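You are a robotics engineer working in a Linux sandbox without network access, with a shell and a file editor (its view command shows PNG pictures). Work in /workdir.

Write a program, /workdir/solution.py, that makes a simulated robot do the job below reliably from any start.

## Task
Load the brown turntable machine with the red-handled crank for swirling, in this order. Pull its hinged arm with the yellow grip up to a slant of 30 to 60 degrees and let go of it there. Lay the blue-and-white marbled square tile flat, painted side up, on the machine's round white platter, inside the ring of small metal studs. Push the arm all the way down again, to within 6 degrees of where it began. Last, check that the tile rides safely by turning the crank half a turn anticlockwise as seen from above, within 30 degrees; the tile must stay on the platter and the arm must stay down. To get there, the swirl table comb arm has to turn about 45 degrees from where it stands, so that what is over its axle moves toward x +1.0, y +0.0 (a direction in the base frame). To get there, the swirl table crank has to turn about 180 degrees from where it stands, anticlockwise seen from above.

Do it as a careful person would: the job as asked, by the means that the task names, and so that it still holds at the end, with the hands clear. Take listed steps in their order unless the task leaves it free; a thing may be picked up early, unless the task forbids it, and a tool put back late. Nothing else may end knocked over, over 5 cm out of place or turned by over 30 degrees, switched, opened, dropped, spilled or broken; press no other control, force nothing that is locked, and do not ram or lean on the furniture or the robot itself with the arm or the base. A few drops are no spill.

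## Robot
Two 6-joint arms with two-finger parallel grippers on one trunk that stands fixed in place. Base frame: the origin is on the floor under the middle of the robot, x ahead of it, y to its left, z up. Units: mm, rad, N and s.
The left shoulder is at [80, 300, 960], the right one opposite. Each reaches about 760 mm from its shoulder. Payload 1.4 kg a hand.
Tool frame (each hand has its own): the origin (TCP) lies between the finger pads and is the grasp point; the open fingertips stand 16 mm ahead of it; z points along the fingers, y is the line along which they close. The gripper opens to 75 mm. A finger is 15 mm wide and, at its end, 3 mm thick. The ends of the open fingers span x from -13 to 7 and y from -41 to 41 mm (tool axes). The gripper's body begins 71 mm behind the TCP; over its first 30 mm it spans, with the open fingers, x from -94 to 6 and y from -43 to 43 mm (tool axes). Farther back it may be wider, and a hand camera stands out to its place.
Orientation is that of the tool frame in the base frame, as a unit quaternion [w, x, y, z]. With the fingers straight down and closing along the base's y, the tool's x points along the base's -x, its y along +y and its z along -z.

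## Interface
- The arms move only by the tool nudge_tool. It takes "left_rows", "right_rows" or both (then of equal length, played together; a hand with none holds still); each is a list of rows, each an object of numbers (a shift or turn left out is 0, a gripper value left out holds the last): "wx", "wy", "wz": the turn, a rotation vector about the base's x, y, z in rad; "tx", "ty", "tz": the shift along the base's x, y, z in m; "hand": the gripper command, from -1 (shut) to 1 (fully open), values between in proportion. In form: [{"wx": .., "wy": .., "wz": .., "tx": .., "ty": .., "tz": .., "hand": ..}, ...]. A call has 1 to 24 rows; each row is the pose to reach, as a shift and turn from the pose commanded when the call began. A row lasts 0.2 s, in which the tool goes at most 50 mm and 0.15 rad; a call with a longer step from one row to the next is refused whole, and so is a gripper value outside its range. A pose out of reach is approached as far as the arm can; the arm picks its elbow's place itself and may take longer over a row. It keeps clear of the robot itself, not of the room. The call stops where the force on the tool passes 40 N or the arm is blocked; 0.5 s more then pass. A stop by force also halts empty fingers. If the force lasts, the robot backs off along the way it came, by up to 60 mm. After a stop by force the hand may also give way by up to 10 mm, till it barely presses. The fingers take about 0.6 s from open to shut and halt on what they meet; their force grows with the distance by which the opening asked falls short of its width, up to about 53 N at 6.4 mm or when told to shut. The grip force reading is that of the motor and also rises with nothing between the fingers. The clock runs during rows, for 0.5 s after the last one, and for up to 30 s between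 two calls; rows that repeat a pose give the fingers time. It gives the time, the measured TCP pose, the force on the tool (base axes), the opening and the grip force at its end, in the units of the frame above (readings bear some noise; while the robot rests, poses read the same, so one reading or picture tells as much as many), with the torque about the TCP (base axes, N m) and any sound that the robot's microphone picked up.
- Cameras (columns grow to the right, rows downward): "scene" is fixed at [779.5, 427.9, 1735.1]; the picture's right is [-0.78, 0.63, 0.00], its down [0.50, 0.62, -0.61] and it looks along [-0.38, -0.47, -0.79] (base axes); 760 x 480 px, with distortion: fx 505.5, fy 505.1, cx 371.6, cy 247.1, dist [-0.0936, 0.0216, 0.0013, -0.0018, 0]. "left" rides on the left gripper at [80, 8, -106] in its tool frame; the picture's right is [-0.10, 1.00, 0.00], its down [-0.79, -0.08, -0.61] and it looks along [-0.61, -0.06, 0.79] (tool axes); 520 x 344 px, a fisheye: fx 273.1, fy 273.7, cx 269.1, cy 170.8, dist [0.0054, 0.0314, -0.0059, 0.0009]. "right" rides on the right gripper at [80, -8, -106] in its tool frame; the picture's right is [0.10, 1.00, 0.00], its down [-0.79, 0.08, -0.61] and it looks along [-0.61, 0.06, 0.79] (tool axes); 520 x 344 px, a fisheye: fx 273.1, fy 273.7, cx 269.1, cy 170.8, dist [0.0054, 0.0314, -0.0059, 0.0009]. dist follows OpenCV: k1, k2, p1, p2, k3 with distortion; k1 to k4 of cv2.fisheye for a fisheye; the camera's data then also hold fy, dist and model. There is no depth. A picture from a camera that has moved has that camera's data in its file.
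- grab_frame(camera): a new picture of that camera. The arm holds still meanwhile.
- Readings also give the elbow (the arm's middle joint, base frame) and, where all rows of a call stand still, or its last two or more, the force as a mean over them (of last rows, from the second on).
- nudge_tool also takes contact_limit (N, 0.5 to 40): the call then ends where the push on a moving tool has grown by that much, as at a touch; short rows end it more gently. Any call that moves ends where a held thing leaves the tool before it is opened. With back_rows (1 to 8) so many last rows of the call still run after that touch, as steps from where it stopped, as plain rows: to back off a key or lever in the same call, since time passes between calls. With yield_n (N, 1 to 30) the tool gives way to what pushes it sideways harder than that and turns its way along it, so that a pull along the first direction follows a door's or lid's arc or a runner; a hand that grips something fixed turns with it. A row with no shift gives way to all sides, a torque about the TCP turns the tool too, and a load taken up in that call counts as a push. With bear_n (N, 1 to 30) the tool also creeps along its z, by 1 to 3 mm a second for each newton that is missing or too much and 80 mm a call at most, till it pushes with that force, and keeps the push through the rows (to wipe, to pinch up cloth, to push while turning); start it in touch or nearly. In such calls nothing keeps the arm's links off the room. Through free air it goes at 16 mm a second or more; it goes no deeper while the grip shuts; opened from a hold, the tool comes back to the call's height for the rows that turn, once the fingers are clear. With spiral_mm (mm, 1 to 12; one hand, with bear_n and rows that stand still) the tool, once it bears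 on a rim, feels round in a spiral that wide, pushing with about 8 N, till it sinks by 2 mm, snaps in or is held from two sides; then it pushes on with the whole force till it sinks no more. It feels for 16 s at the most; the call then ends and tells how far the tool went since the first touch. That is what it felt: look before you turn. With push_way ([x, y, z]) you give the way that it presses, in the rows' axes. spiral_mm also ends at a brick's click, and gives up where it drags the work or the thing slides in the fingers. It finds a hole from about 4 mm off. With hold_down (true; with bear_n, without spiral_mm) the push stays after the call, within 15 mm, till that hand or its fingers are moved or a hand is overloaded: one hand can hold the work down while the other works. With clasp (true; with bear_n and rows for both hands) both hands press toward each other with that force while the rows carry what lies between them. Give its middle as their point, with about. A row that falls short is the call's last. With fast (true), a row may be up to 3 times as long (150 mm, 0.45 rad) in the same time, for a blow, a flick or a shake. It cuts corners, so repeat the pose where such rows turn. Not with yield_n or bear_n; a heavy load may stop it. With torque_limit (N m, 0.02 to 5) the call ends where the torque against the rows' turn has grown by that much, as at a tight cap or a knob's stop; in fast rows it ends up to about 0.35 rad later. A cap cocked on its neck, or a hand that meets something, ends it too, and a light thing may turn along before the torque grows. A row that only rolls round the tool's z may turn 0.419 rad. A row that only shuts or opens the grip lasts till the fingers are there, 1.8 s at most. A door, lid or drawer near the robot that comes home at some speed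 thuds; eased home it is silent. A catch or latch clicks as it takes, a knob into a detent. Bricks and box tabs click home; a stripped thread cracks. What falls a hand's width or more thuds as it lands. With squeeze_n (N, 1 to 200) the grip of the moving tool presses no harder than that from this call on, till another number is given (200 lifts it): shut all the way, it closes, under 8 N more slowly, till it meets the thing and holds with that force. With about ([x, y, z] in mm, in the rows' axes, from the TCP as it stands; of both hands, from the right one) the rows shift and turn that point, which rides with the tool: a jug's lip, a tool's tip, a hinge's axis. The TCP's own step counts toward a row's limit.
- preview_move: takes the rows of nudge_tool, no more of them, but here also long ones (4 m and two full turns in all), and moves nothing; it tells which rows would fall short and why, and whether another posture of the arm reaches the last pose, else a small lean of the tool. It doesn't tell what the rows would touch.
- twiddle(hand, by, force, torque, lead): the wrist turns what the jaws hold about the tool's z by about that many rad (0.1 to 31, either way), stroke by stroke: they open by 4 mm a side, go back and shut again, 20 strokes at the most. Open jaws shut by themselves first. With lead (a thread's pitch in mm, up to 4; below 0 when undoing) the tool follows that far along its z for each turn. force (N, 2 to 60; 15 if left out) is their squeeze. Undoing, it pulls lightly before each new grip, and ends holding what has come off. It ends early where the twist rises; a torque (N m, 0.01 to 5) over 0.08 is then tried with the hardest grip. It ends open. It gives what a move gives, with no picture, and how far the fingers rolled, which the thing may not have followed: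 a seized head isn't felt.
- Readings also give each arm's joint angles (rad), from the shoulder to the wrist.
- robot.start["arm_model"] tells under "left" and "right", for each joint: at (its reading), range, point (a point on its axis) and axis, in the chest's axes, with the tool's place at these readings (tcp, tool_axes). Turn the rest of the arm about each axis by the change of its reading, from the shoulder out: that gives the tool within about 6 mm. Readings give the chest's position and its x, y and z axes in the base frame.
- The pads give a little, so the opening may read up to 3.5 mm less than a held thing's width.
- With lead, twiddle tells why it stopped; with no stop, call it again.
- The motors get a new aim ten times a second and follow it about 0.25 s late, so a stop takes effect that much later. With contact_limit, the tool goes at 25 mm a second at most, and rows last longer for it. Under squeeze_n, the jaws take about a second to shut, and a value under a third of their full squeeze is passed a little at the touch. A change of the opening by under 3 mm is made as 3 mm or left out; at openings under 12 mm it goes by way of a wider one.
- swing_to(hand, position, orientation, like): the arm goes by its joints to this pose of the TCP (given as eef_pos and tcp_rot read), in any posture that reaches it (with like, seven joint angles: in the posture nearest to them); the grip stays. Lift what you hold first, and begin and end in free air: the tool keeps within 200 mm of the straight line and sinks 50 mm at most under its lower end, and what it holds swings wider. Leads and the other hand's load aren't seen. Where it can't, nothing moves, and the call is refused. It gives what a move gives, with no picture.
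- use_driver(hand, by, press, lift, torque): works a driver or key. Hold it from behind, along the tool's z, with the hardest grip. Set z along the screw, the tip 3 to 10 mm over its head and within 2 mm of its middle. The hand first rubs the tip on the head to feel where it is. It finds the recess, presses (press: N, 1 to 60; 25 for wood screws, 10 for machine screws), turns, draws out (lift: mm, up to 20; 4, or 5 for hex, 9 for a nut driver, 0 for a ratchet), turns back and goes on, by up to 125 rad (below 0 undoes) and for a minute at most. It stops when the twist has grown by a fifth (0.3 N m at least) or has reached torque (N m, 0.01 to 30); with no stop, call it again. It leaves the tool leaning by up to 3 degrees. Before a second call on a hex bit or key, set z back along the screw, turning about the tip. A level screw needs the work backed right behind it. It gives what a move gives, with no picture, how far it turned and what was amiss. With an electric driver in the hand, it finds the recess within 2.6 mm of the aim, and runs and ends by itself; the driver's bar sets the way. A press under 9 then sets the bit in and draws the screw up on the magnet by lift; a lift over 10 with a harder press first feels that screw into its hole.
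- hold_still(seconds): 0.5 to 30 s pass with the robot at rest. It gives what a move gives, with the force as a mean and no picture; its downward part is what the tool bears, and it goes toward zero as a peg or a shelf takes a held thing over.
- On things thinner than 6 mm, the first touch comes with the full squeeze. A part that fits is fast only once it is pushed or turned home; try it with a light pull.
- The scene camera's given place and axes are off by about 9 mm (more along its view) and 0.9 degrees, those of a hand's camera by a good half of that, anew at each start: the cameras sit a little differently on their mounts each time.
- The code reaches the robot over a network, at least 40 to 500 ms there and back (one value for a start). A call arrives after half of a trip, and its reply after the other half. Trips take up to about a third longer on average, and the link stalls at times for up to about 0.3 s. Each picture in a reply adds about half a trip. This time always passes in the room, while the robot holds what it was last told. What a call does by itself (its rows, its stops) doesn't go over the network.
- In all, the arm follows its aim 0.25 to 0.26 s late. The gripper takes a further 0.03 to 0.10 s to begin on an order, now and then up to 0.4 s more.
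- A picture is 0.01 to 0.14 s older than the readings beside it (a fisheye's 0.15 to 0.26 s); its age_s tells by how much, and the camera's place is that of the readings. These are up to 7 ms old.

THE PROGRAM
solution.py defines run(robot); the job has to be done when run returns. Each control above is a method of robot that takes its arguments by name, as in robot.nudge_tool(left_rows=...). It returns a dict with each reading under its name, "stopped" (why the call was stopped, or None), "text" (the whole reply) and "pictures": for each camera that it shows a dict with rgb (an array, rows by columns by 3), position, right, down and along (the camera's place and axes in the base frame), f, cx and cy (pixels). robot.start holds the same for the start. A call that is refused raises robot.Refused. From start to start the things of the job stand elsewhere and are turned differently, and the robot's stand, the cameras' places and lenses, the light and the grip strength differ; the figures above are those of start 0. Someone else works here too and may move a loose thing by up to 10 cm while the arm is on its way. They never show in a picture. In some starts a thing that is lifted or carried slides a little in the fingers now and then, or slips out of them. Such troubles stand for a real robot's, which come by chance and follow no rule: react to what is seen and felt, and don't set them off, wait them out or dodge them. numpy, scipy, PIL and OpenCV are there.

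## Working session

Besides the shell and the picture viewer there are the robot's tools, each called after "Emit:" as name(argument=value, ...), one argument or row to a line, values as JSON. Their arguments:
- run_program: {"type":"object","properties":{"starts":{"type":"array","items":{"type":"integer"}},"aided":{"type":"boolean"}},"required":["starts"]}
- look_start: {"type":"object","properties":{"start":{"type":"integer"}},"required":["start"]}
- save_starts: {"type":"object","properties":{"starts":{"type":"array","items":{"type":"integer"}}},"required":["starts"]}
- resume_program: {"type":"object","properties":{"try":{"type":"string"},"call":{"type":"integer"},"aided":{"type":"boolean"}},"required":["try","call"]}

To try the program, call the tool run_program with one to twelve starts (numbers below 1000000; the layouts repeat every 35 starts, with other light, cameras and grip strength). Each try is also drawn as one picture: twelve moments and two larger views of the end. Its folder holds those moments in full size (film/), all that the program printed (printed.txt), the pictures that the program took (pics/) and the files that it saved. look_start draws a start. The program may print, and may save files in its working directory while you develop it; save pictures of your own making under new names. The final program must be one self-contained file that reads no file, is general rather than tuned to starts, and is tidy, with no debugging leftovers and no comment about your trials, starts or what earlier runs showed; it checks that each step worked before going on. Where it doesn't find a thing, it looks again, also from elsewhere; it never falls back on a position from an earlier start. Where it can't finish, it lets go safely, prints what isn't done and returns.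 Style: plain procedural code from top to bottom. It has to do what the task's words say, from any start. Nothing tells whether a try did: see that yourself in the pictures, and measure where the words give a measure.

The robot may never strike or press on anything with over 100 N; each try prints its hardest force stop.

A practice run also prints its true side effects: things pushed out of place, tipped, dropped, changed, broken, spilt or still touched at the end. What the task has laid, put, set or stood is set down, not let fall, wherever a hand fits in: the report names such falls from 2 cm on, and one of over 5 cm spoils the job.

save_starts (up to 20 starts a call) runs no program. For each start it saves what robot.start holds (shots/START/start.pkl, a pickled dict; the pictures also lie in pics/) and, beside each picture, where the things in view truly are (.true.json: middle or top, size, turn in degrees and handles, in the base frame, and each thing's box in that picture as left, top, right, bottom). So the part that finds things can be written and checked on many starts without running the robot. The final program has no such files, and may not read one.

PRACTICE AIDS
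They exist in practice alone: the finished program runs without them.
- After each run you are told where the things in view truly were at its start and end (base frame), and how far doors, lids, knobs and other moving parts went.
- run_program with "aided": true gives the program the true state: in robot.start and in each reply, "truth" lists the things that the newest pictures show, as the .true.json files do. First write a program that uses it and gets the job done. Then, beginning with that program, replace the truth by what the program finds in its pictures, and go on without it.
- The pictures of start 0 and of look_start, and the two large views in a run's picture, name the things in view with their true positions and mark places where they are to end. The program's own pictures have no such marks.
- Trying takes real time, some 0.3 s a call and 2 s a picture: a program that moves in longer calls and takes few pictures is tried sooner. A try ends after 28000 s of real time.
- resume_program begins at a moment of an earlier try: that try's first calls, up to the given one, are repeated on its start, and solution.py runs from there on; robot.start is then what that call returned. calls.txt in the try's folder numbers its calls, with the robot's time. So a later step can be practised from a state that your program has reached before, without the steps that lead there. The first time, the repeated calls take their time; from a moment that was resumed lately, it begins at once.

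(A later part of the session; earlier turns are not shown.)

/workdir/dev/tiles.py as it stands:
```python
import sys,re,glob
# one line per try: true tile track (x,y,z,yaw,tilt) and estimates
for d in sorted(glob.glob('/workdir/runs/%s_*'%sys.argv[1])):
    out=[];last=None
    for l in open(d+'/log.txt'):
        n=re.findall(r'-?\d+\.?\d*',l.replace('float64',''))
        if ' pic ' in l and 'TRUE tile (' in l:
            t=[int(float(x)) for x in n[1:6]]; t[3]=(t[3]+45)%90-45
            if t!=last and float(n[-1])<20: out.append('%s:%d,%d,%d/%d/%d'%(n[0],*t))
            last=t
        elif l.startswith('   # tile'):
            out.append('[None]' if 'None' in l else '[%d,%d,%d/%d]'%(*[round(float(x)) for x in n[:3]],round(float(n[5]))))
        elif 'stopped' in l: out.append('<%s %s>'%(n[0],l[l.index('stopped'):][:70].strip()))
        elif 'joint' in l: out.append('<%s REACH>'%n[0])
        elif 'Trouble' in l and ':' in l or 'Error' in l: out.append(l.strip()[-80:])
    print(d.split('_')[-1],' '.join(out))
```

Emit:
run_program(
  starts=[11,13,14,16,18,19,20,21],
  aided=true,
)

```text
start 11: the program ran to its end; ended at 221 s after 157 calls; force stops 0; side effects: none; picture: runs/013_start11/film.png
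truly, at the start (base frame, mm): swirl table comb arm middle [666.0, 100.0, 982.0], turned to -0.0 degrees (shut 0.0, open 95.0); ceramic tile middle [474.0, 320.0, 887.0], turned -180.0 degrees; swirl table platter top top [610.0, 100.0, 925.0], turned -90.0 degrees; swirl table crank middle [510.0, -131.0, 935.0], turned to 0.0 degrees (shut 0.0, open 360.0); spin art machine power switch middle [408.0, 480.0, 943.0], turned to -0.0 degrees (shut 0.0, open 50.0); tilt table deck middle [618.0, -450.0, 1008.0], turned to 0.0 degrees (shut 0.0, open 28.0); swirl table platter middle [610.0, 100.0, 919.0], turned to 0.0 degrees (shut 0.0, open 360.0)
truly, at the end (base frame, mm): swirl table comb arm middle [666.0, 100.0, 982.0], turned to -0.0 degrees (shut 0.0, open 95.0); ceramic tile middle [614.0, 111.0, 928.0], turned -98.0 degrees; swirl table platter top top [610.0, 100.0, 925.0], turned 1.0 degrees; swirl table crank middle [510.0, -113.0, 935.0], turned to 182.6 degrees (shut 0.0, open 360.0); swirl table platter middle [610.0, 100.0, 919.0], turned to 91.3 degrees (shut 0.0, open 360.0); spin art machine power switch middle [408.0, 480.0, 943.0], turned to -0.0 degrees (shut 0.0, open 50.0); spin art machine speed dial middle [409.0, 600.0, 948.0], turned to 0.0 degrees (shut 0.0, open 120.0); spin art machine lid middle [644.0, 599.0, 1076.0], turned to -0.0 degrees (shut 0.0, open 100.0); spin art machine platter middle [650.0, 600.0, 1033.0], turned to 0.0 degrees (shut 0.0, open 360.0); tilt table deck middle [618.0, -450.0, 1008.0], turned to 0.0 degrees (shut 0.0, open 28.0)
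truly, parts that move: swirl table comb arm turns from 0 (shut) to 95 (open) degrees: -0 at the start, -0 to 42.8 on the way, -0 at the end; swirl table crank turns from 0 (shut) to 360 (open) degrees: 0 at the start, -0.1 to 182.6 on the way, 182.6 at the end; spin art machine power switch turns from 0 (shut) to 50 (open) degrees: -0 at the start, -0 to -0 on the way, -0 at the end; tilt table deck turns from 0 (shut) to 28 (open) degrees: 0 at the start, 0 to 0 on the way, 0 at the end; swirl table platter turns from 0 (shut) to 360 (open) degrees: 0 at the start, -0.1 to 91.3 on the way, 91.3 at the end; spin art machine speed dial turns from 0 (shut) to 120 (open) degrees: 0 at the start, 0 to 0 on the way, 0 at the end; spin art machine lid turns from 0 (shut) to 100 (open) degrees: -0 at the start, -0 to -0 on the way, -0 at the end; spin art machine platter turns from 0 (shut) to 360 (open) degrees: 0 at the start, 0 to 0 on the way, 0 at the end
Done: the tile is on the platter, the arm is down and the crank has made half a turn.

start 13: the program ran to its end; ended at 185 s after 148 calls; force stops 0; side effects: none; picture: runs/013_start13/film.png
truly, at the start (base frame, mm): swirl table comb arm middle [666.0, 50.0, 982.0], turned to -0.0 degrees (shut 0.0, open 95.0); ceramic tile middle [478.0, 270.0, 887.0], turned -180.0 degrees; swirl table platter top top [610.0, 50.0, 925.0], turned -90.0 degrees; swirl table crank middle [510.0, -181.0, 935.0], turned to 0.0 degrees (shut 0.0, open 360.0); spin art machine power switch middle [408.0, 430.0, 943.0], turned to -0.0 degrees (shut 0.0, open 50.0); spin art machine speed dial middle [409.0, 550.0, 948.0], turned to 0.0 degrees (shut 0.0, open 120.0); tilt table deck middle [618.0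, -500.0, 1008.0], turned to 0.0 degrees (shut 0.0, open 28.0); swirl table platter middle [610.0, 50.0, 919.0], turned to 0.0 degrees (shut 0.0, open 360.0)
truly, at the end (base frame, mm): swirl table comb arm middle [666.0, 50.0, 982.0], turned to 0.0 degrees (shut 0.0, open 95.0); ceramic tile middle [607.0, 44.0, 928.0], turned -105.0 degrees; swirl table platter top top [610.0, 50.0, 925.0], turned -2.0 degrees; swirl table crank middle [511.0, -163.0, 935.0], turned to 175.1 degrees (shut 0.0, open 360.0); swirl table platter middle [610.0, 50.0, 919.0], turned to 87.6 degrees (shut 0.0, open 360.0); spin art machine power switch middle [408.0, 430.0, 943.0], turned to -0.0 degrees (shut 0.0, open 50.0); spin art machine speed dial middle [409.0, 550.0, 948.0], turned to 0.0 degrees (shut 0.0, open 120.0); spin art machine lid middle [644.0, 549.0, 1076.0], turned to -0.0 degrees (shut 0.0, open 100.0); spin art machine platter middle [650.0, 550.0, 1033.0], turned to 0.0 degrees (shut 0.0, open 360.0); tilt table deck middle [618.0, -500.0, 1008.0], turned to 0.0 degrees (shut 0.0, open 28.0)
truly, parts that move: swirl table comb arm turns from 0 (shut) to 95 (open) degrees: -0 at the start, -0 to 44.8 on the way, 0 at the end; swirl table crank turns from 0 (shut) to 360 (open) degrees: 0 at the start, -0.1 to 175.2 on the way, 175.1 at the end; spin art machine power switch turns from 0 (shut) to 50 (open) degrees: -0 at the start, -0 to -0 on the way, -0 at the end; spin art machine speed dial turns from 0 (shut) to 120 (open) degrees: 0 at the start, 0 to 0 on the way, 0 at the end; tilt table deck turns from 0 (shut) to 28 (open) degrees: 0 at the start, 0 to 0 on the way, 0 at the end; swirl table platter turns from 0 (shut) to 360 (open) degrees: 0 at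 the start, -0.1 to 87.6 on the way, 87.6 at the end; spin art machine lid turns from 0 (shut) to 100 (open) degrees: -0 at the start, -0 to -0 on the way, -0 at the end; spin art machine platter turns from 0 (shut) to 360 (open) degrees: 0 at the start, 0 to 0 on the way, 0 at the end
Done: the tile is on the platter, the arm is down and the crank has made half a turn.

start 14: the program ran to its end; ended at 230 s after 145 calls; force stops 0; side effects: none; picture: runs/013_start14/film.png
truly, at the start (base frame, mm): swirl table comb arm middle [616.0, 50.0, 982.0], turned to -0.0 degrees (shut 0.0, open 95.0); ceramic tile middle [439.0, 270.0, 887.0], turned -180.0 degrees; swirl table platter top top [560.0, 50.0, 925.0], turned -90.0 degrees; swirl table crank middle [460.0, -181.0, 935.0], turned to 0.0 degrees (shut 0.0, open 360.0); spin art machine power switch middle [358.0, 430.0, 943.0], turned to -0.0 degrees (shut 0.0, open 50.0); swirl table platter middle [560.0, 50.0, 919.0], turned to 0.0 degrees (shut 0.0, open 360.0); tilt table deck middle [568.0, -500.0, 1008.0], turned to 0.0 degrees (shut 0.0, open 28.0)
truly, at the end (base frame, mm): swirl table comb arm middle [616.0, 50.0, 982.0], turned to -0.0 degrees (shut 0.0, open 95.0); ceramic tile middle [558.0, 40.0, 928.0], turned -109.0 degrees; swirl table platter top top [560.0, 50.0, 925.0], turned -4.0 degrees; swirl table crank middle [461.0, -163.0, 935.0], turned to 171.1 degrees (shut 0.0, open 360.0); swirl table platter middle [560.0, 50.0, 919.0], turned to 85.5 degrees (shut 0.0, open 360.0); spin art machine power switch middle [358.0, 430.0, 943.0], turned to -0.0 degrees (shut 0.0, open 50.0); spin art machine speed dial middle [359.0, 550.0, 948.0], turned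 to 0.0 degrees (shut 0.0, open 120.0); spin art machine lid middle [594.0, 549.0, 1076.0], turned to -0.0 degrees (shut 0.0, open 100.0); spin art machine platter middle [600.0, 550.0, 1033.0], turned to 0.0 degrees (shut 0.0, open 360.0); tilt table deck middle [568.0, -500.0, 1008.0], turned to 0.0 degrees (shut 0.0, open 28.0)
truly, parts that move: swirl table comb arm turns from 0 (shut) to 95 (open) degrees: -0 at the start, -0 to 42.4 on the way, -0 at the end; swirl table crank turns from 0 (shut) to 360 (open) degrees: 0 at the start, -0.1 to 171.6 on the way, 171.1 at the end; spin art machine power switch turns from 0 (shut) to 50 (open) degrees: -0 at the start, -0 to -0 on the way, -0 at the end; swirl table platter turns from 0 (shut) to 360 (open) degrees: 0 at the start, -0.1 to 85.8 on the way, 85.5 at the end; tilt table deck turns from 0 (shut) to 28 (open) degrees: 0 at the start, 0 to 0 on the way, 0 at the end; spin art machine lid turns from 0 (shut) to 100 (open) degrees: -0 at the start, -0 to -0 on the way, -0 at the end; spin art machine platter turns from 0 (shut) to 360 (open) degrees: 0 at the start, 0 to 0 on the way, 0 at the end; spin art machine speed dial turns from 0 (shut) to 120 (open) degrees: 0 at the start, 0 to 0 on the way, 0 at the end
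Done: the tile is on the platter, the arm is down and the crank has made half a turn.

start 16: the program ran to its end; ended at 206 s after 152 calls; force stops 0; side effects: none; picture: runs/013_start16/film.png
truly, at the start (base frame, mm): swirl table comb arm middle [616.0, 50.0, 982.0], turned to -0.0 degrees (shut 0.0, open 95.0); ceramic tile middle [419.0, 270.0, 887.0], turned -180.0 degrees; swirl table platter top top [560.0, 50.0, 925.0], turned -90.0 degrees; swirl table crank middle [460.0, -181.0, 935.0], turned to 0.0 degrees (shut 0.0, open 360.0); spin art machine power switch middle [358.0, 430.0, 943.0], turned to -0.0 degrees (shut 0.0, open 50.0); swirl table platter middle [560.0, 50.0, 919.0], turned to 0.0 degrees (shut 0.0, open 360.0); tilt table deck middle [568.0, -500.0, 1008.0], turned to 0.0 degrees (shut 0.0, open 28.0)
truly, at the end (base frame, mm): swirl table comb arm middle [616.0, 50.0, 982.0], turned to -0.0 degrees (shut 0.0, open 95.0); ceramic tile middle [564.0, 51.0, 928.0], turned -106.0 degrees; swirl table platter top top [560.0, 50.0, 925.0], turned -2.0 degrees; swirl table crank middle [461.0, -163.0, 935.0], turned to 176.2 degrees (shut 0.0, open 360.0); swirl table platter middle [560.0, 50.0, 919.0], turned to 88.1 degrees (shut 0.0, open 360.0); spin art machine power switch middle [358.0, 430.0, 943.0], turned to -0.0 degrees (shut 0.0, open 50.0); spin art machine speed dial middle [359.0, 550.0, 948.0], turned to 0.0 degrees (shut 0.0, open 120.0); spin art machine lid middle [594.0, 549.0, 1076.0], turned to -0.0 degrees (shut 0.0, open 100.0); spin art machine platter middle [600.0, 550.0, 1033.0], turned to 0.0 degrees (shut 0.0, open 360.0); tilt table deck middle [568.0, -500.0, 1008.0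], turned to 0.0 degrees (shut 0.0, open 28.0)
truly, parts that move: swirl table comb arm turns from 0 (shut) to 95 (open) degrees: -0 at the start, -0 to 43.7 on the way, -0 at the end; swirl table crank turns from 0 (shut) to 360 (open) degrees: 0 at the start, -0.6 to 176.3 on the way, 176.2 at the end; spin art machine power switch turns from 0 (shut) to 50 (open) degrees: -0 at the start, -0 to -0 on the way, -0 at the end; swirl table platter turns from 0 (shut) to 360 (open) degrees: 0 at the start, -0.3 to 88.1 on the way, 88.1 at the end; tilt table deck turns from 0 (shut) to 28 (open) degrees: 0 at the start, 0 to 0 on the way, 0 at the end; spin art machine platter turns from 0 (shut) to 360 (open) degrees: 0 at the start, 0 to 0 on the way, 0 at the end; spin art machine lid turns from 0 (shut) to 100 (open) degrees: -0 at the start, -0 to -0 on the way, -0 at the end; spin art machine speed dial turns from 0 (shut) to 120 (open) degrees: 0 at the start, 0 to 0 on the way, 0 at the end
Done: the tile is on the platter, the arm is down and the crank has made half a turn.

start 18: the program ran to its end; ended at 236 s after 143 calls; force stops 0; side effects: none; picture: runs/013_start18/film.png
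truly, at the start (base frame, mm): swirl table comb arm middle [666.0, 0.0, 982.0], turned to -0.0 degrees (shut 0.0, open 95.0); ceramic tile middle [477.0, 220.0, 887.0], turned -180.0 degrees; swirl table platter top top [610.0, 0.0, 925.0], turned -90.0 degrees; swirl table crank middle [510.0, -231.0, 935.0], turned to 0.0 degrees (shut 0.0, open 360.0); spin art machine power switch middle [408.0, 380.0, 943.0], turned to -0.0 degrees (shut 0.0, open 50.0); spin art machine speed dial middle [409.0, 500.0, 948.0], turned to 0.0 degrees (shut 0.0, open 120.0); tilt table deck middle [618.0, -550.0, 1008.0], turned to 0.0 degrees (shut 0.0, open 28.0); spin art machine platter middle [650.0, 500.0, 1033.0], turned to 0.0 degrees (shut 0.0, open 360.0); swirl table platter middle [610.0, 0.0, 919.0], turned to 0.0 degrees (shut 0.0, open 360.0); spin art machine lid middle [644.0, 499.0, 1076.0], turned to -0.0 degrees (shut 0.0, open 100.0)
truly, at the end (base frame, mm): swirl table comb arm middle [666.0, 0.0, 982.0], turned to 0.0 degrees (shut 0.0, open 95.0); ceramic tile middle [610.0, 1.0, 928.0], turned -105.0 degrees; swirl table platter top top [610.0, 0.0, 925.0], turned 0.0 degrees; swirl table crank middle [510.0, -213.0, 935.0], turned to 180.3 degrees (shut 0.0, open 360.0); swirl table platter middle [610.0, 0.0, 919.0], turned to 90.2 degrees (shut 0.0, open 360.0); spin art machine power switch middle [408.0, 380.0, 943.0], turned to -0.0 degrees (shut 0.0, open 50.0); spin art machine speed dial middle [409.0, 500.0, 948.0], turned to 0.0 degrees (shut 0.0, open 120.0); spin art machine lid middle [644.0, 499.0, 1076.0], turned to -0.0 degrees (shut 0.0, open 100.0); spin art machine platter middle [650.0, 500.0, 1033.0], turned to 0.0 degrees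 (shut 0.0, open 360.0); tilt table deck middle [618.0, -550.0, 1008.0], turned to 0.0 degrees (shut 0.0, open 28.0)
truly, parts that move: swirl table comb arm turns from 0 (shut) to 95 (open) degrees: -0 at the start, -0 to 43.6 on the way, 0 at the end; swirl table crank turns from 0 (shut) to 360 (open) degrees: 0 at the start, -0.1 to 180.3 on the way, 180.3 at the end; spin art machine power switch turns from 0 (shut) to 50 (open) degrees: -0 at the start, -0 to -0 on the way, -0 at the end; spin art machine speed dial turns from 0 (shut) to 120 (open) degrees: 0 at the start, 0 to 0 on the way, 0 at the end; tilt table deck turns from 0 (shut) to 28 (open) degrees: 0 at the start, 0 to 0 on the way, 0 at the end; spin art machine platter turns from 0 (shut) to 360 (open) degrees: 0 at the start, 0 to 0 on the way, 0 at the end; swirl table platter turns from 0 (shut) to 360 (open) degrees: 0 at the start, 0 to 90.2 on the way, 90.2 at the end; spin art machine lid turns from 0 (shut) to 100 (open) degrees: -0 at the start, -0 to -0 on the way, -0 at the end
Done: the tile is on the platter, the arm is down and the crank has made half a turn.

start 19: the program ran to its end; ended at 184 s after 141 calls; force stops 0; side effects: none; picture: runs/013_start19/film.png
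truly, at the start (base frame, mm): swirl table comb arm middle [666.0, 0.0, 982.0], turned to -0.0 degrees (shut 0.0, open 95.0); ceramic tile middle [495.0, 220.0, 887.0], turned -180.0 degrees; swirl table platter top top [610.0, 0.0, 925.0], turned -90.0 degrees; swirl table crank middle [510.0, -231.0, 935.0], turned to 0.0 degrees (shut 0.0, open 360.0); spin art machine speed dial middle [409.0, 500.0, 948.0], turned to 0.0 degrees (shut 0.0, open 120.0); tilt table deck middle [618.0, -550.0, 1008.0], turned to 0.0 degrees (shut 0.0, open 28.0); spin art machine platter middle [650.0, 500.0, 1033.0], turned to 0.0 degrees (shut 0.0, open 360.0); swirl table platter middle [610.0, 0.0, 919.0], turned to 0.0 degrees (shut 0.0, open 360.0); spin art machine lid middle [644.0, 499.0, 1076.0], turned to -0.0 degrees (shut 0.0, open 100.0)
truly, at the end (base frame, mm): swirl table comb arm middle [666.0, 0.0, 982.0], turned to -0.0 degrees (shut 0.0, open 95.0); ceramic tile middle [613.0, -4.0, 928.0], turned -107.0 degrees; swirl table platter top top [610.0, 0.0, 925.0], turned -1.0 degrees; swirl table crank middle [510.0, -213.0, 935.0], turned to 177.6 degrees (shut 0.0, open 360.0); swirl table platter middle [610.0, 0.0, 919.0], turned to 88.8 degrees (shut 0.0, open 360.0); spin art machine power switch middle [408.0, 380.0, 943.0], turned to -0.0 degrees (shut 0.0, open 50.0); spin art machine speed dial middle [409.0, 500.0, 948.0], turned to 0.0 degrees (shut 0.0, open 120.0); spin art machine lid middle [644.0, 499.0, 1076.0], turned to -0.0 degrees (shut 0.0, open 100.0); spin art machine platter middle [650.0, 500.0, 1033.0], turned to 0.0 degrees (shut 0.0, open 360.0); tilt table deck middle [618.0, -550.0, 1008.0], turned to 0.0 degrees (shut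 0.0, open 28.0)
truly, parts that move: swirl table comb arm turns from 0 (shut) to 95 (open) degrees: -0 at the start, -0 to 43.7 on the way, -0 at the end; swirl table crank turns from 0 (shut) to 360 (open) degrees: 0 at the start, 0 to 177.6 on the way, 177.6 at the end; spin art machine speed dial turns from 0 (shut) to 120 (open) degrees: 0 at the start, 0 to 0 on the way, 0 at the end; tilt table deck turns from 0 (shut) to 28 (open) degrees: 0 at the start, 0 to 0 on the way, 0 at the end; spin art machine platter turns from 0 (shut) to 360 (open) degrees: 0 at the start, 0 to 0 on the way, 0 at the end; swirl table platter turns from 0 (shut) to 360 (open) degrees: 0 at the start, 0 to 88.8 on the way, 88.8 at the end; spin art machine lid turns from 0 (shut) to 100 (open) degrees: -0 at the start, -0 to -0 on the way, -0 at the end; spin art machine power switch turns from 0 (shut) to 50 (open) degrees: -0 at the start, -0 to -0 on the way, -0 at the end
Done: the tile is on the platter, the arm is down and the crank has made half a turn.

start 20: the program ran to its end; ended at 102 s after 78 calls; force stops 0; side effects: marbled tile tipped; marbled tile on the floor; marbled tile was dropped, not set down; ceramic tile was let fall 92 cm into its place; picture: runs/013_start20/film.png
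truly, at the start (base frame, mm): swirl table comb arm middle [666.0, 0.0, 982.0], turned to -0.0 degrees (shut 0.0, open 95.0); ceramic tile middle [480.0, 220.0, 887.0], turned -180.0 degrees; swirl table platter top top [610.0, 0.0, 925.0], turned -90.0 degrees; swirl table crank middle [510.0, -231.0, 935.0], turned to 0.0 degrees (shut 0.0, open 360.0); spin art machine power switch middle [408.0, 380.0, 943.0], turned to -0.0 degrees (shut 0.0, open 50.0); spin art machine speed dial middle [409.0, 500.0, 948.0], turned to 0.0 degrees (shut 0.0, open 120.0); tilt table deck middle [618.0, -550.0, 1008.0], turned to 0.0 degrees (shut 0.0, open 28.0); spin art machine platter middle [650.0, 500.0, 1033.0], turned to 0.0 degrees (shut 0.0, open 360.0); swirl table platter middle [610.0, 0.0, 919.0], turned to 0.0 degrees (shut 0.0, open 360.0); spin art machine lid middle [644.0, 499.0, 1076.0], turned to -0.0 degrees (shut 0.0, open 100.0)
truly, at the end (base frame, mm): swirl table comb arm middle [705.0, 0.0, 1066.0], turned to 44.0 degrees (shut 0.0, open 95.0); ceramic tile middle [301.0, 233.0, 3.0], turned -7.0 degrees; swirl table platter top top [610.0, 0.0, 925.0], turned -90.0 degrees; swirl table crank middle [510.0, -231.0, 935.0], turned to 0.0 degrees (shut 0.0, open 360.0); swirl table platter middle [610.0, 0.0, 919.0], turned to 0.0 degrees (shut 0.0, open 360.0); spin art machine lid middle [644.0, 499.0, 1076.0], turned to -0.0 degrees (shut 0.0, open 100.0); spin art machine platter middle [650.0, 500.0, 1033.0], turned to 0.0 degrees (shut 0.0, open 360.0); tilt table deck middle [618.0, -550.0, 1008.0], turned to 0.0 degrees (shut 0.0, open 28.0)
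truly, parts that move: swirl table comb arm turns from 0 (shut) to 95 (open) degrees: -0 at the start, -0 to 44 on the way, 44 at the end; swirl table crank turns from 0 (shut) to 360 (open) degrees: 0 at the start, 0 to 0 on the way, 0 at the end; spin art machine power switch turns from 0 (shut) to 50 (open) degrees: -0 at the start, -0 to -0 on the way, -0 at the end; spin art machine speed dial turns from 0 (shut) to 120 (open) degrees: 0 at the start, 0 to 0 on the way, 0 at the end; tilt table deck turns from 0 (shut) to 28 (open) degrees: 0 at the start, 0 to 0 on the way, 0 at the end; spin art machine platter turns from 0 (shut) to 360 (open) degrees: 0 at the start, 0 to 0 on the way, 0 at the end; swirl table platter turns from 0 (shut) to 360 (open) degrees: 0 at the start, 0 to 0 on the way, 0 at the end; spin art machine lid turns from 0 (shut) to 100 (open) degrees: -0 at the start, -0 to -0 on the way, -0 at the end
Stopped, as the tile is not in sight. Not done: laying the tile, lowering the arm, turning the crank, the last check.

start 21: the program ran to its end; ended at 196 s after 142 calls; force stops 0; side effects: none; picture: runs/013_start21/film.png
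truly, at the start (base frame, mm): swirl table comb arm middle [616.0, 0.0, 982.0], turned to -0.0 degrees (shut 0.0, open 95.0); ceramic tile middle [431.0, 220.0, 887.0], turned -180.0 degrees; swirl table platter top top [560.0, 0.0, 925.0], turned -90.0 degrees; swirl table crank middle [460.0, -231.0, 935.0], turned to 0.0 degrees (shut 0.0, open 360.0); spin art machine speed dial middle [359.0, 500.0, 948.0], turned to 0.0 degrees (shut 0.0, open 120.0); spin art machine power switch middle [358.0, 380.0, 943.0], turned to -0.0 degrees (shut 0.0, open 50.0); spin art machine lid middle [594.0, 499.0, 1076.0], turned to -0.0 degrees (shut 0.0, open 100.0); spin art machine platter middle [600.0, 500.0, 1033.0], turned to 0.0 degrees (shut 0.0, open 360.0); tilt table deck middle [568.0, -550.0, 1008.0], turned to 0.0 degrees (shut 0.0, open 28.0); swirl table platter middle [560.0, 0.0, 919.0], turned to 0.0 degrees (shut 0.0, open 360.0)
truly, at the end (base frame, mm): swirl table comb arm middle [616.0, 0.0, 982.0], turned to -0.0 degrees (shut 0.0, open 95.0); ceramic tile middle [564.0, -6.0, 928.0], turned -108.0 degrees; swirl table platter top top [560.0, 0.0, 925.0], turned -1.0 degrees; swirl table crank middle [460.0, -213.0, 935.0], turned to 177.0 degrees (shut 0.0, open 360.0); swirl table platter middle [560.0, 0.0, 919.0], turned to 88.5 degrees (shut 0.0, open 360.0); spin art machine power switch middle [358.0, 380.0, 943.0], turned to -0.0 degrees (shut 0.0, open 50.0); spin art machine speed dial middle [359.0, 500.0, 948.0], turned to 0.0 degrees (shut 0.0, open 120.0); spin art machine lid middle [594.0, 499.0, 1076.0], turned to -0.0 degrees (shut 0.0, open 100.0); spin art machine platter middle [600.0, 500.0, 1033.0], turned to 0.0 degrees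 (shut 0.0, open 360.0); tilt table deck middle [568.0, -550.0, 1008.0], turned to 0.0 degrees (shut 0.0, open 28.0)
truly, parts that move: swirl table comb arm turns from 0 (shut) to 95 (open) degrees: -0 at the start, -0 to 44.2 on the way, -0 at the end; swirl table crank turns from 0 (shut) to 360 (open) degrees: 0 at the start, -0.3 to 177 on the way, 177 at the end; spin art machine speed dial turns from 0 (shut) to 120 (open) degrees: 0 at the start, 0 to 0 on the way, 0 at the end; spin art machine power switch turns from 0 (shut) to 50 (open) degrees: -0 at the start, -0 to -0 on the way, -0 at the end; spin art machine lid turns from 0 (shut) to 100 (open) degrees: -0 at the start, -0 to -0 on the way, -0 at the end; spin art machine platter turns from 0 (shut) to 360 (open) degrees: 0 at the start, 0 to 0 on the way, 0 at the end; tilt table deck turns from 0 (shut) to 28 (open) degrees: 0 at the start, 0 to 0 on the way, 0 at the end; swirl table platter turns from 0 (shut) to 360 (open) degrees: 0 at the start, -0.2 to 88.5 on the way, 88.5 at the end
Done: the tile is on the platter, the arm is down and the crank has made half a turn.
```

```bash
cd /workdir; ls runs | tail -20; python3 dev/tiles.py 013; ls runs/013_start20 runs/013_start20/pics | head -80
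```

```text
008_start15
008_start17
008_start3
008_start4
008_start5
008_start7
008_start8
008_start9
009_start17
010_start17
011_start17
012_start7
013_start11
013_start13
013_start14
013_start16
013_start18
013_start19
013_start20
013_start21
start11 3:-136,220,-38/0/0 [-137,220,-37/0] 44:-205,219,-39/0/8 [-206,219,-38/0] [-206,221,-40/0] 53:-194,218,-20/0/21 57:-179,217,63/-1/43 60:9,-4,60/-10/42 63:10,-4,36/-10/41 66:11,-4,3/-10/0 [12,-4,4/-10] [4,11,4/-9]
start13 3:-132,220,-38/0/0 [-133,220,-37/0] 44:-206,222,-40/0/8 [-207,223,-38/0] [-206,222,-40/0] 55:-197,221,-20/0/21 59:-181,221,66/0/42 62:1,1,63/-13/42 64:1,0,36/-13/42 67:-6,3,3/-13/0 [-6,3,4/-13] [-1,-6,3/-15]
start14 3:-121,220,-38/0/0 [-121,220,-38/0] 43:-206,220,-40/0/8 [-207,220,-39/0] [-205,219,-41/0] 52:-196,219,-17/0/25 56:-181,219,68/0/43 59:-2,-2,64/-15/43 61:-3,-2,37/-15/44 64:-10,1,3/-15/0 [-10,1,4/-15] [-1,-10,3/-19]
start16 3:-141,220,-38/0/0 [-142,220,-36/0] 47:-199,221,-39/0/5 [-201,221,-38/0] [-199,220,-39/0] 56:-189,220,-19/0/22 60:-173,219,66/-1/42 63:6,-4,58/-13/42 68:7,-6,35/-14/41 71:1,-3,3/-14/0 [2,-3,4/-15] [5,0,3/-17]
start18 3:-133,220,-38/0/0 [-134,220,-37/0] 41:-204,220,-39/0/8 [-206,220,-38/0] [-204,220,-40/0] 50:-194,219,-18/-1/23 54:-177,219,66/-1/43 57:5,-3,66/-16/42 59:7,-3,36/-15/42 62:1,0,3/-15/0 [2,-1,4/-16] [3,0,2/-16]
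start19 3:-115,220,-38/0/0 [-116,220,-37/0] 41:-206,220,-40/1/8 [-208,220,-39/1] [-206,220,-41/1] 52:-196,219,-18/1/23 56:-181,219,71/0/42 59:2,-6,66/-16/41 61:4,-6,36/-16/41 64:-4,-3,3/-15/0 [-3,-3,4/-16] [5,-5,2/-17]
start20 3:-130,220,-38/0/0 [-131,220,-38/0] 44:-203,221,-39/1/8 [-204,222,-38/0] [-204,222,-39/0] 53:-192,220,-20/1/21 57:-175,220,62/1/43 62:-309,233,-922/-7/180 [None] [None] [None] [None] [None] [None]
start21 3:-129,220,-38/0/0 [-130,220,-37/0] 43:-200,221,-39/0/5 [-202,221,-38/0] [-202,221,-40/0] 52:-191,220,-19/0/22 56:-173,219,67/0/42 59:1,-7,62/-17/41 61:-1,-6,36/-17/42 64:-6,-4,3/-17/0 [-5,-4,4/-17] [5,-7,3/-19]
runs/013_start20:
calls.txt
film
film.png
log.txt
pics
printed.txt
solution.py

runs/013_start20/pics:
000_left.json
000_left.png
000_right.json
000_right.png
000_scene.json
000_scene.png
003_left.json
003_left.png
007_left.json
007_left.png
010_left.json
010_left.png
014_left.json
014_left.png
028_left.json
028_left.png
031_left.json
031_left.png
035_left.json
035_left.png
053_left.json
053_left.png
057_left.json
057_left.png
062_left.json
062_left.png
064_left.json
064_left.png
069_left.json
069_left.png
076_left.json
076_left.png
079_left.json
079_left.png
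083_left.json
083_left.png
086_left.json
086_left.png
090_left.json
090_left.png
091_scene.json
091_scene.png
```

```bash
cd /workdir; cat dev/part1.py
```

```text
"""Load the swirl table: raise the comb arm, lay the tile, lower the arm, turn the crank.

Everything is planned in the machine's frame (mm, degrees): the origin is the middle of the
platter's top, x points toward the comb arm's hinge and z up. The cameras are located in that
frame by fitting the machine's outline, which corrects the arms' own pose readings.
"""
import cv2
import numpy as np
from scipy.ndimage import map_coordinates
from scipy.optimize import least_squares
from scipy.spatial.transform import Rotation

# The swirl table and the bench under it.
PLATTER_RADIUS, PLATTER_UNDERSIDE = 151.0, -12.0
STUD_RING = 120.0
CASE_LOW, CASE_HIGH = np.array([-169.5, -260.0, -40.0]), np.array([170.0, 160.0, -17.0])
BENCH_Z, BENCH_EDGE = -45.0, -220.0
GAP_MIDDLE = 220.0  # y of the free strip of bench between the swirl table and its neighbour
COMB_HINGE, COMB_GRIP = np.array([180.0, 0.0, 51.0]), np.array([-188.0, 0.0, 26.0])
CRANK_AXLE, CRANK_GRIP = np.array([-100.0, -222.0, 29.0]), np.array([0.0, -45.0, 0.0])
TILE_SIDE, TILE_THICK = 100.0, 7.0

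# The robot.
FULL_OPENING, TIP = 75.0, 16.0
SHOULDER = {"left": np.array([80.0, 300.0, 960.0]), "right": np.array([80.0, -300.0, 960.0])}
UP = np.array([0.0, 0.0, 1.0])

# Places to look from: position, heading and pitch of the left hand (the right one mirrors them).
LOOKOUTS = [(-150, 120, 130, -20, 60), (-160, 60, 135, -5, 58), (-165, 150, 140, -35, 58)]
BENCH_VIEW, PLATTER_VIEW = ((-175, 205, 70), 0, 78), ((-118, 50, 112), -20, 58)

# The tile is pinched by its faces, at a slant; HELD_EDGE is its far edge in the tool's frame.
HOLD_PITCH, HOLD_DEPTH, CARRY_HEIGHT = 40.0, 21.0, 30.0
HELD_EDGE = np.array([-7, -TILE_THICK / 2, TIP - HOLD_DEPTH + TILE_SIDE])


class Trouble(Exception):
    """A step cannot be finished."""


# ---------------------------------------------------------------- frames

def frame(rotation, position):
    pose = np.eye(4)
    pose[:3, :3], pose[:3, 3] = rotation, position
    return pose


def turn(axis, degrees):
    return Rotation.from_euler(axis, degrees, degrees=True).as_matrix()


def unit(vectors):
    return vectors / np.linalg.norm(vectors, axis=-1, keepdims=True)


def carry(pose, points):
    return np.asarray(points, float) @ pose[:3, :3].T + pose[:3, 3]


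def shifted(pose, shift):
    return frame(pose[:3, :3], pose[:3, 3] + shift)


def distance(first, second):
    return np.linalg.norm(first[:3, 3] - second[:3, 3])


def aim(position, heading, pitch, roll=0.0, point=(0.0, 0.0, 0.0)):
    """Tool pose that points `pitch` below the level and has its `point` at `position`."""
    rotation = turn("z", heading) @ turn("y", pitch + 90) @ turn("z", roll)
    return frame(rotation, np.asarray(position, float) - rotation @ point)


def bearing(vector):
    return np.degrees(np.arctan2(vector[1], vector[0]))


def wrapped(angle, period=360.0):
    return (angle + period / 2) % period - period / 2


# ---------------------------------------------------------------- pictures

def camera_pose(picture):
    axes = np.column_stack([picture["right"], picture["down"], picture["along"]])
    return frame(Rotation.from_matrix(axes).as_matrix(), picture["position"])


def project(picture, points):
    """Pixels of points that are given in the camera's frame."""
    x, y, z = np.moveaxis(points, -1, 0)
    k = picture["dist"]
    if picture["model"] == "fisheye":
        r = np.hypot(x, y) + 1e-9
        angle = np.arctan2(r, z)
        scale = angle * np.polyval([k[3], k[2], k[1], k[0], 1], angle ** 2) / r
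        u, v = x * scale, y * scale
    else:
        x, y = x / np.maximum(z, 1), y / np.maximum(z, 1)
        r2 = x * x + y * y
        scale = np.polyval([k[4], k[1], k[0], 1], r2)
        u = x * scale + 2 * k[2] * x * y + k[3] * (r2 + 2 * x * x)
        v = y * scale + 2 * k[3] * x * y + k[2] * (r2 + 2 * y * y)
    return np.stack([picture["f"] * u + picture["cx"], picture["fy"] * v + picture["cy"]], -1)


def rays(view, pixels):
    """Directions of pixels in the machine's frame."""
    lens = np.array([[view["f"], 0, view["cx"]], [0, view["fy"], view["cy"]], [0, 0, 1]])
    undistort = cv2.fisheye.undistortPoints if view["model"] == "fisheye" else cv2.undistortPoints
    flat = undistort(np.array(pixels, float).reshape(-1, 1, 2), lens, np.array(view["dist"], float))
    return unit(np.column_stack([flat[:, 0], np.ones(len(flat))])) @ view["eye"][:3, :3].T


def make_view(picture):
    """A picture with white-balanced maps of the colours that matter."""
    rgb = cv2.GaussianBlur(picture["rgb"].astype(np.float32), (0, 0), 0.8) + 4
    high, low = rgb.max(2), rgb.min(2)
    grey = (low > 70) & (high < 250) & (high < 1.45 * low)
    white = np.median(rgb[grey] / rgb[grey][:, 1:2], axis=0) if grey.sum() > 500 else np.ones(3)
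    level = np.median(rgb[grey][:, 1]) if grey.sum() > 500 else 150.0
    r, g, b = np.moveaxis(rgb / white / level, -1, 0)
    return dict(picture,
                brown=np.clip((g - b) / 0.3, 0, 1),
                blue=np.clip((b - r) / 0.45, 0, 1) * (b > 0.85 * g),
                yellow=(g > 2.0 * b) & (r > g) & (r < 1.5 * g) & (g - b > 0.2),
                red=(r > 2.0 * g) & (g > 0.85 * b) & (g < 1.6 * b) & (r - g > 0.25),
                clear=np.ones(r.shape, bool))


def sample(view, image, pixels):
    """Values of an image at pixels, and which of these the camera has a clear sight of."""
    height, width = image.shape
    u, v = np.moveaxis(np.rint(np.clip(pixels, -1, 1e4)).astype(int), -1, 0)
    inside = (u >= 2) & (u < width - 2) & (v >= 2) & (v < height - 2)
    u, v = u * inside, v * inside
    return image[v, u], inside & view["clear"][v, u]


def find_edges(view, image, pose, points, tangents, rising, reach):
    """For outline points, the strongest rise of the image within `reach` pixels across them."""
    pixels = project(view, carry(pose, points))
    along = project(view, carry(pose, points + tangents)) - pixels
    across = unit(along[:, ::-1] * [1, -1] + 1e-9)
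    across *= np.sign(((project(view, carry(pose, points + rising)) - pixels) * across).sum(1))[:, None]
    steps = np.arange(-reach - 3, reach + 3.1, 0.5)
    spots = pixels[:, None] + steps[:, None] * across[:, None]
    profiles = map_coordinates(image, [spots[..., 1], spots[..., 0]], order=1, mode="nearest")
    kernel = np.sign(np.arange(-6, 7)) * np.exp(-np.arange(-6, 7) ** 2 / 14)
    rise = np.lib.stride_tricks.sliding_window_view(profiles, 13, axis=1) @ kernel / kernel[7:].sum()
    rise *= sample(view, image, spots[:, 6:-6])[1]
    best = rise.max(1, keepdims=True)
    peak = rise.argmax(1)[:, None]
    weight = np.maximum(rise - 0.7 * best, 0) * (abs(np.arange(rise.shape[1]) - peak) <= 3) + 1e-9
    offset = weight @ steps[6:-6] / weight.sum(1)
    seen = sample(view, image, pixels)[1] & (carry(pose, points)[:, 2] > 20)
    found = seen & (best[:, 0] > 0.15) & (abs(offset) < reach - 0.5)
    return seen, found, pixels + offset[:, None] * across, across


def fit_outline(view, image, outline, guess, centre, spread, reaches):
    """Refine a thing's pose in the camera's frame till its outline lies on the image's edges.

    `spread` is how far it may turn about `centre` (rad) and shift (mm). Gives the pose, the
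    number of outline points that agree and their share of those in sight.
    """
    def posed(change):
        rotation = Rotation.from_rotvec(change[:3] * spread[:3]).as_matrix()
        return guess @ frame(rotation, centre - rotation @ centre + change[3:] * spread[3:])

    def misses(change):
        return ((project(view, carry(posed(change), points[found])) - edge[found]) * across[found]).sum(1)

    def cost(change):
        miss = misses(change) / max(0.7, reach / 6)
        return np.concatenate([0.7 * np.sign(miss) * np.sqrt(np.log1p(miss ** 2)), change])

    spread, change = np.array(spread, float), np.zeros(6)
    for reach in reaches:
        points, tangents, rising = outline(np.linalg.inv(posed(change))[:3, 3])
        seen, found, edge, across = find_edges(view, image, posed(change), points, tangents, rising, reach)
        change = least_squares(cost, change, max_nfev=25).x
    agree = int((abs(misses(change)) < 1.5).sum())
    return posed(change), agree, agree / max(seen.sum(), 1)


def box_outline(low, high, eye, count):
    """Outline of a box seen from above: points, their tangents and inward directions."""
    points, inward = [], []
    for axis in (0, 1):
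        for side, sign in ((low, 1), (high, -1)):
            line = np.linspace(low, high, count + 2)[1:-1]
            line[:, axis] = side[axis]
            line[:, 2] = low[2] if sign * (eye[axis] - side[axis]) < 0 else high[2]
            points.append(line)
            inward.append(np.tile(sign * np.eye(3)[axis], (count, 1)))
    return np.vstack(points), np.cross(np.vstack(inward), UP), np.vstack(inward)


def machine_outline(eye):
    """Borders of the brown case: its own and the platter's rim."""
    angles = np.radians(np.arange(0, 360, 4))
    outward = np.column_stack([np.cos(angles), np.sin(angles), 0 * angles])
    rim = outward * PLATTER_RADIUS + np.outer(outward @ eye > PLATTER_RADIUS, UP) * PLATTER_UNDERSIDE
    case = box_outline(CASE_LOW, CASE_HIGH, eye, 32)
    return [np.vstack(pair) for pair in zip(case, (rim, np.cross(outward, UP), outward))]


def tile_outline(eye):
    half = np.array([TILE_SIDE, TILE_SIDE, TILE_THICK]) / 2
    return box_outline(-half, half, eye, 16)


def finger_outline(_eye):
    """Outline of the open fingers near their tips, in the tool's frame."""
    lines = [((6, 2.2, 16), (7, 6.4, -12), (0, 1, 0)), ((7, 6.4, -12), (7, 20, -45), (0, 1, 0)),
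             ((-11, 0, 14), (-40, 0, -30), (0, -1, 0)), ((6, 0.6, 16), (6, 1.6, 16), (0, 0, 1))]
    points, tangents, outward = [], [], []
    for mirror in ([1, 1, 1], [1, -1, 1]):
        for first, last, out in lines:
            line = (np.linspace(first, last, 9)[1:-1] + [0, FULL_OPENING / 2, 0]) * mirror
            points.append(line)
            tangents.append(np.tile(unit(line[-1] - line[0]), (7, 1)))
            outward.append(np.tile(np.multiply(out, mirror), (7, 1)))
    return np.vstack(points), np.vstack(tangents), np.vstack(outward)


def clear_of_fingers(view, mount, opening):
    """Mask of the pixels that the hand's own fingers and body don't hide."""
    hidden = np.zeros(view["clear"].shape, np.uint8)
    finger = np.array([[7, 0, 16], [7, 3, 16], [-12, 0, 16], [7, 35, -64], [-70, 0, -60], [-20, 35, -75]])
    body = np.array([[7, y, z] for y in (-75, -35, 0, 35, 75) for z in (-64, -100)])
    finger = finger + [0, opening / 2, 0]
    for part in (finger, finger * [1, -1, 1], body):
        corners = project(view, carry(np.linalg.inv(mount), part)).astype(np.int32)
        cv2.fillConvexPoly(hidden, cv2.convexHull(corners), 1)
    return cv2.dilate(hidden, np.ones((11, 11), np.uint8)) == 0


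def best_machine_pose(view, poses):
    """Of many poses of the machine in the camera's frame, the one that best explains the brown."""
    x, y = [grid.ravel() for grid in np.meshgrid(np.arange(-192, 200, 32), np.arange(-280, 200, 33))]
    on_platter = np.hypot(x, y) < PLATTER_RADIUS
    on_case = (x > CASE_LOW[0]) & (x < CASE_HIGH[0]) & (y > CASE_LOW[1]) & (y < CASE_HIGH[1])
    points = np.column_stack([x, y, np.where(on_platter, 0, np.where(on_case, CASE_HIGH[2], BENCH_Z))])
    sign = np.where(on_case & ~on_platter, 1.0, -0.7)
    brown = cv2.GaussianBlur(view["brown"], (0, 0), 3)
    scores = []
    for part in np.array_split(poses, len(poses) // 2000 + 1):
        placed = points @ part[:, :3, :3].transpose(0, 2, 1) + part[:, None, :3, 3]
        values, seen = sample(view, brown, project(view, placed))
        scores.append(((values - 0.25) * seen) @ sign)
    return poses[np.concatenate(scores).argmax()]


def find_machine(view):
    """Search the scene picture for the machine; gives its pose in the base frame or None."""
    camera = camera_pose(view)
    stands = [frame(turn("z", yaw), (0, 0, z)) for yaw in range(-45, 46, 15) for z in range(825, 1026, 50)]
    spots = [frame(np.eye(3), (x, y, 0)) for x in range(400, 801, 20) for y in range(-400, 401, 20)]
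    poses = np.linalg.inv(camera) @ (np.array(spots)[:, None] @ np.array(stands)).reshape(-1, 4, 4)
    pose, agree, share = fit_outline(view, view["brown"], machine_outline, best_machine_pose(view, poses),
                                     np.zeros(3), [0.02, 0.02, 0.2, 40, 40, 40], (16, 12, 8, 5, 3, 3))
    if agree < 70 or share < 0.4:
        return None
    view["eye"] = np.linalg.inv(pose)
    machine = camera @ pose
    return frame(turn("z", bearing(machine[:3, 0])), machine[:3, 3])


def ground(x, y):
    """Height of what a thing would lie on."""
    if np.hypot(x, y) < PLATTER_RADIUS:
        return 0.0
    if CASE_LOW[0] < x < CASE_HIGH[0] and CASE_LOW[1] < y < CASE_HIGH[1]:
        return CASE_HIGH[2]
    return BENCH_Z


def find_tile(view):
    """The tile's pose in the machine's frame, with its x axis nearest to the machine's, or None."""
    mask = cv2.morphologyEx(((view["blue"] > 0.35) & view["clear"]).astype(np.uint8),
                            cv2.MORPH_OPEN, np.ones((5, 5), np.uint8))
    blobs = sorted(cv2.findContours(mask, cv2.RETR_EXTERNAL, cv2.CHAIN_APPROX_NONE)[0], key=cv2.contourArea)
    eye, best, best_agree = view["eye"][:3, 3], None, 27
    for blob in blobs[-3:]:
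        directions = rays(view, blob)
        if directions[:, 2].max() > -0.1:
            continue
        for height in (BENCH_Z + 7, CASE_HIGH[2] + 4, 4):
            border = eye + directions * ((height - eye[2]) / directions[:, 2:])
            middle, size, yaw = cv2.minAreaRect(border[:, :2].astype(np.float32))
            if min(size) < 35 or not 70 < max(size) < 150 or np.hypot(*middle) > 550 or height < ground(*middle):
                continue
            guess = np.linalg.inv(view["eye"]) @ frame(turn("z", wrapped(yaw, 90)), (*middle, height))
            pose, agree, share = fit_outline(view, view["blue"], tile_outline, guess, np.zeros(3),
                                             [0.08, 0.08, 0.3, 30, 30, 3], (24, 16, 10, 6, 4, 3))
            if agree > best_agree and share > 0.6:
                best, best_agree = view["eye"] @ pose, agree + 2
    return best


def comb_grip(angle):
    return COMB_HINGE + turn("y", angle) @ COMB_GRIP


def crank_grip(angle):
    return CRANK_AXLE + turn("z", angle) @ CRANK_GRIP


def find_grip(view, colour, place, angles):
    """The angle at which a coloured grip stands, and how far off that place it is seen, or None."""
    mask = cv2.morphologyEx(view[colour].astype(np.uint8), cv2.MORPH_OPEN, np.ones((3, 3), np.uint8))
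    sights = np.array([place(angle) for angle in angles]) - view["eye"][:3, 3]
    best, best_area = None, 250
    for blob in cv2.findContours(mask, cv2.RETR_EXTERNAL, cv2.CHAIN_APPROX_NONE)[0]:
        moments = cv2.moments(cv2.convexHull(blob))
        ray = rays(view, np.array([moments["m10"], moments["m01"]]) / max(moments["m00"], 1))[0]
        misses = np.outer(sights @ ray, ray) - sights
        nearest = np.linalg.norm(misses, axis=1).argmin()
        area = (moments["m00"] + len(blob) / 2) * (sights[nearest] @ ray / view["f"]) ** 2
        if best_area < area < 1300 and np.linalg.norm(misses[nearest]) < (25 if len(angles) == 1 else 12):
            best, best_area = (float(angles[nearest]), misses[nearest]), area
    return best
```

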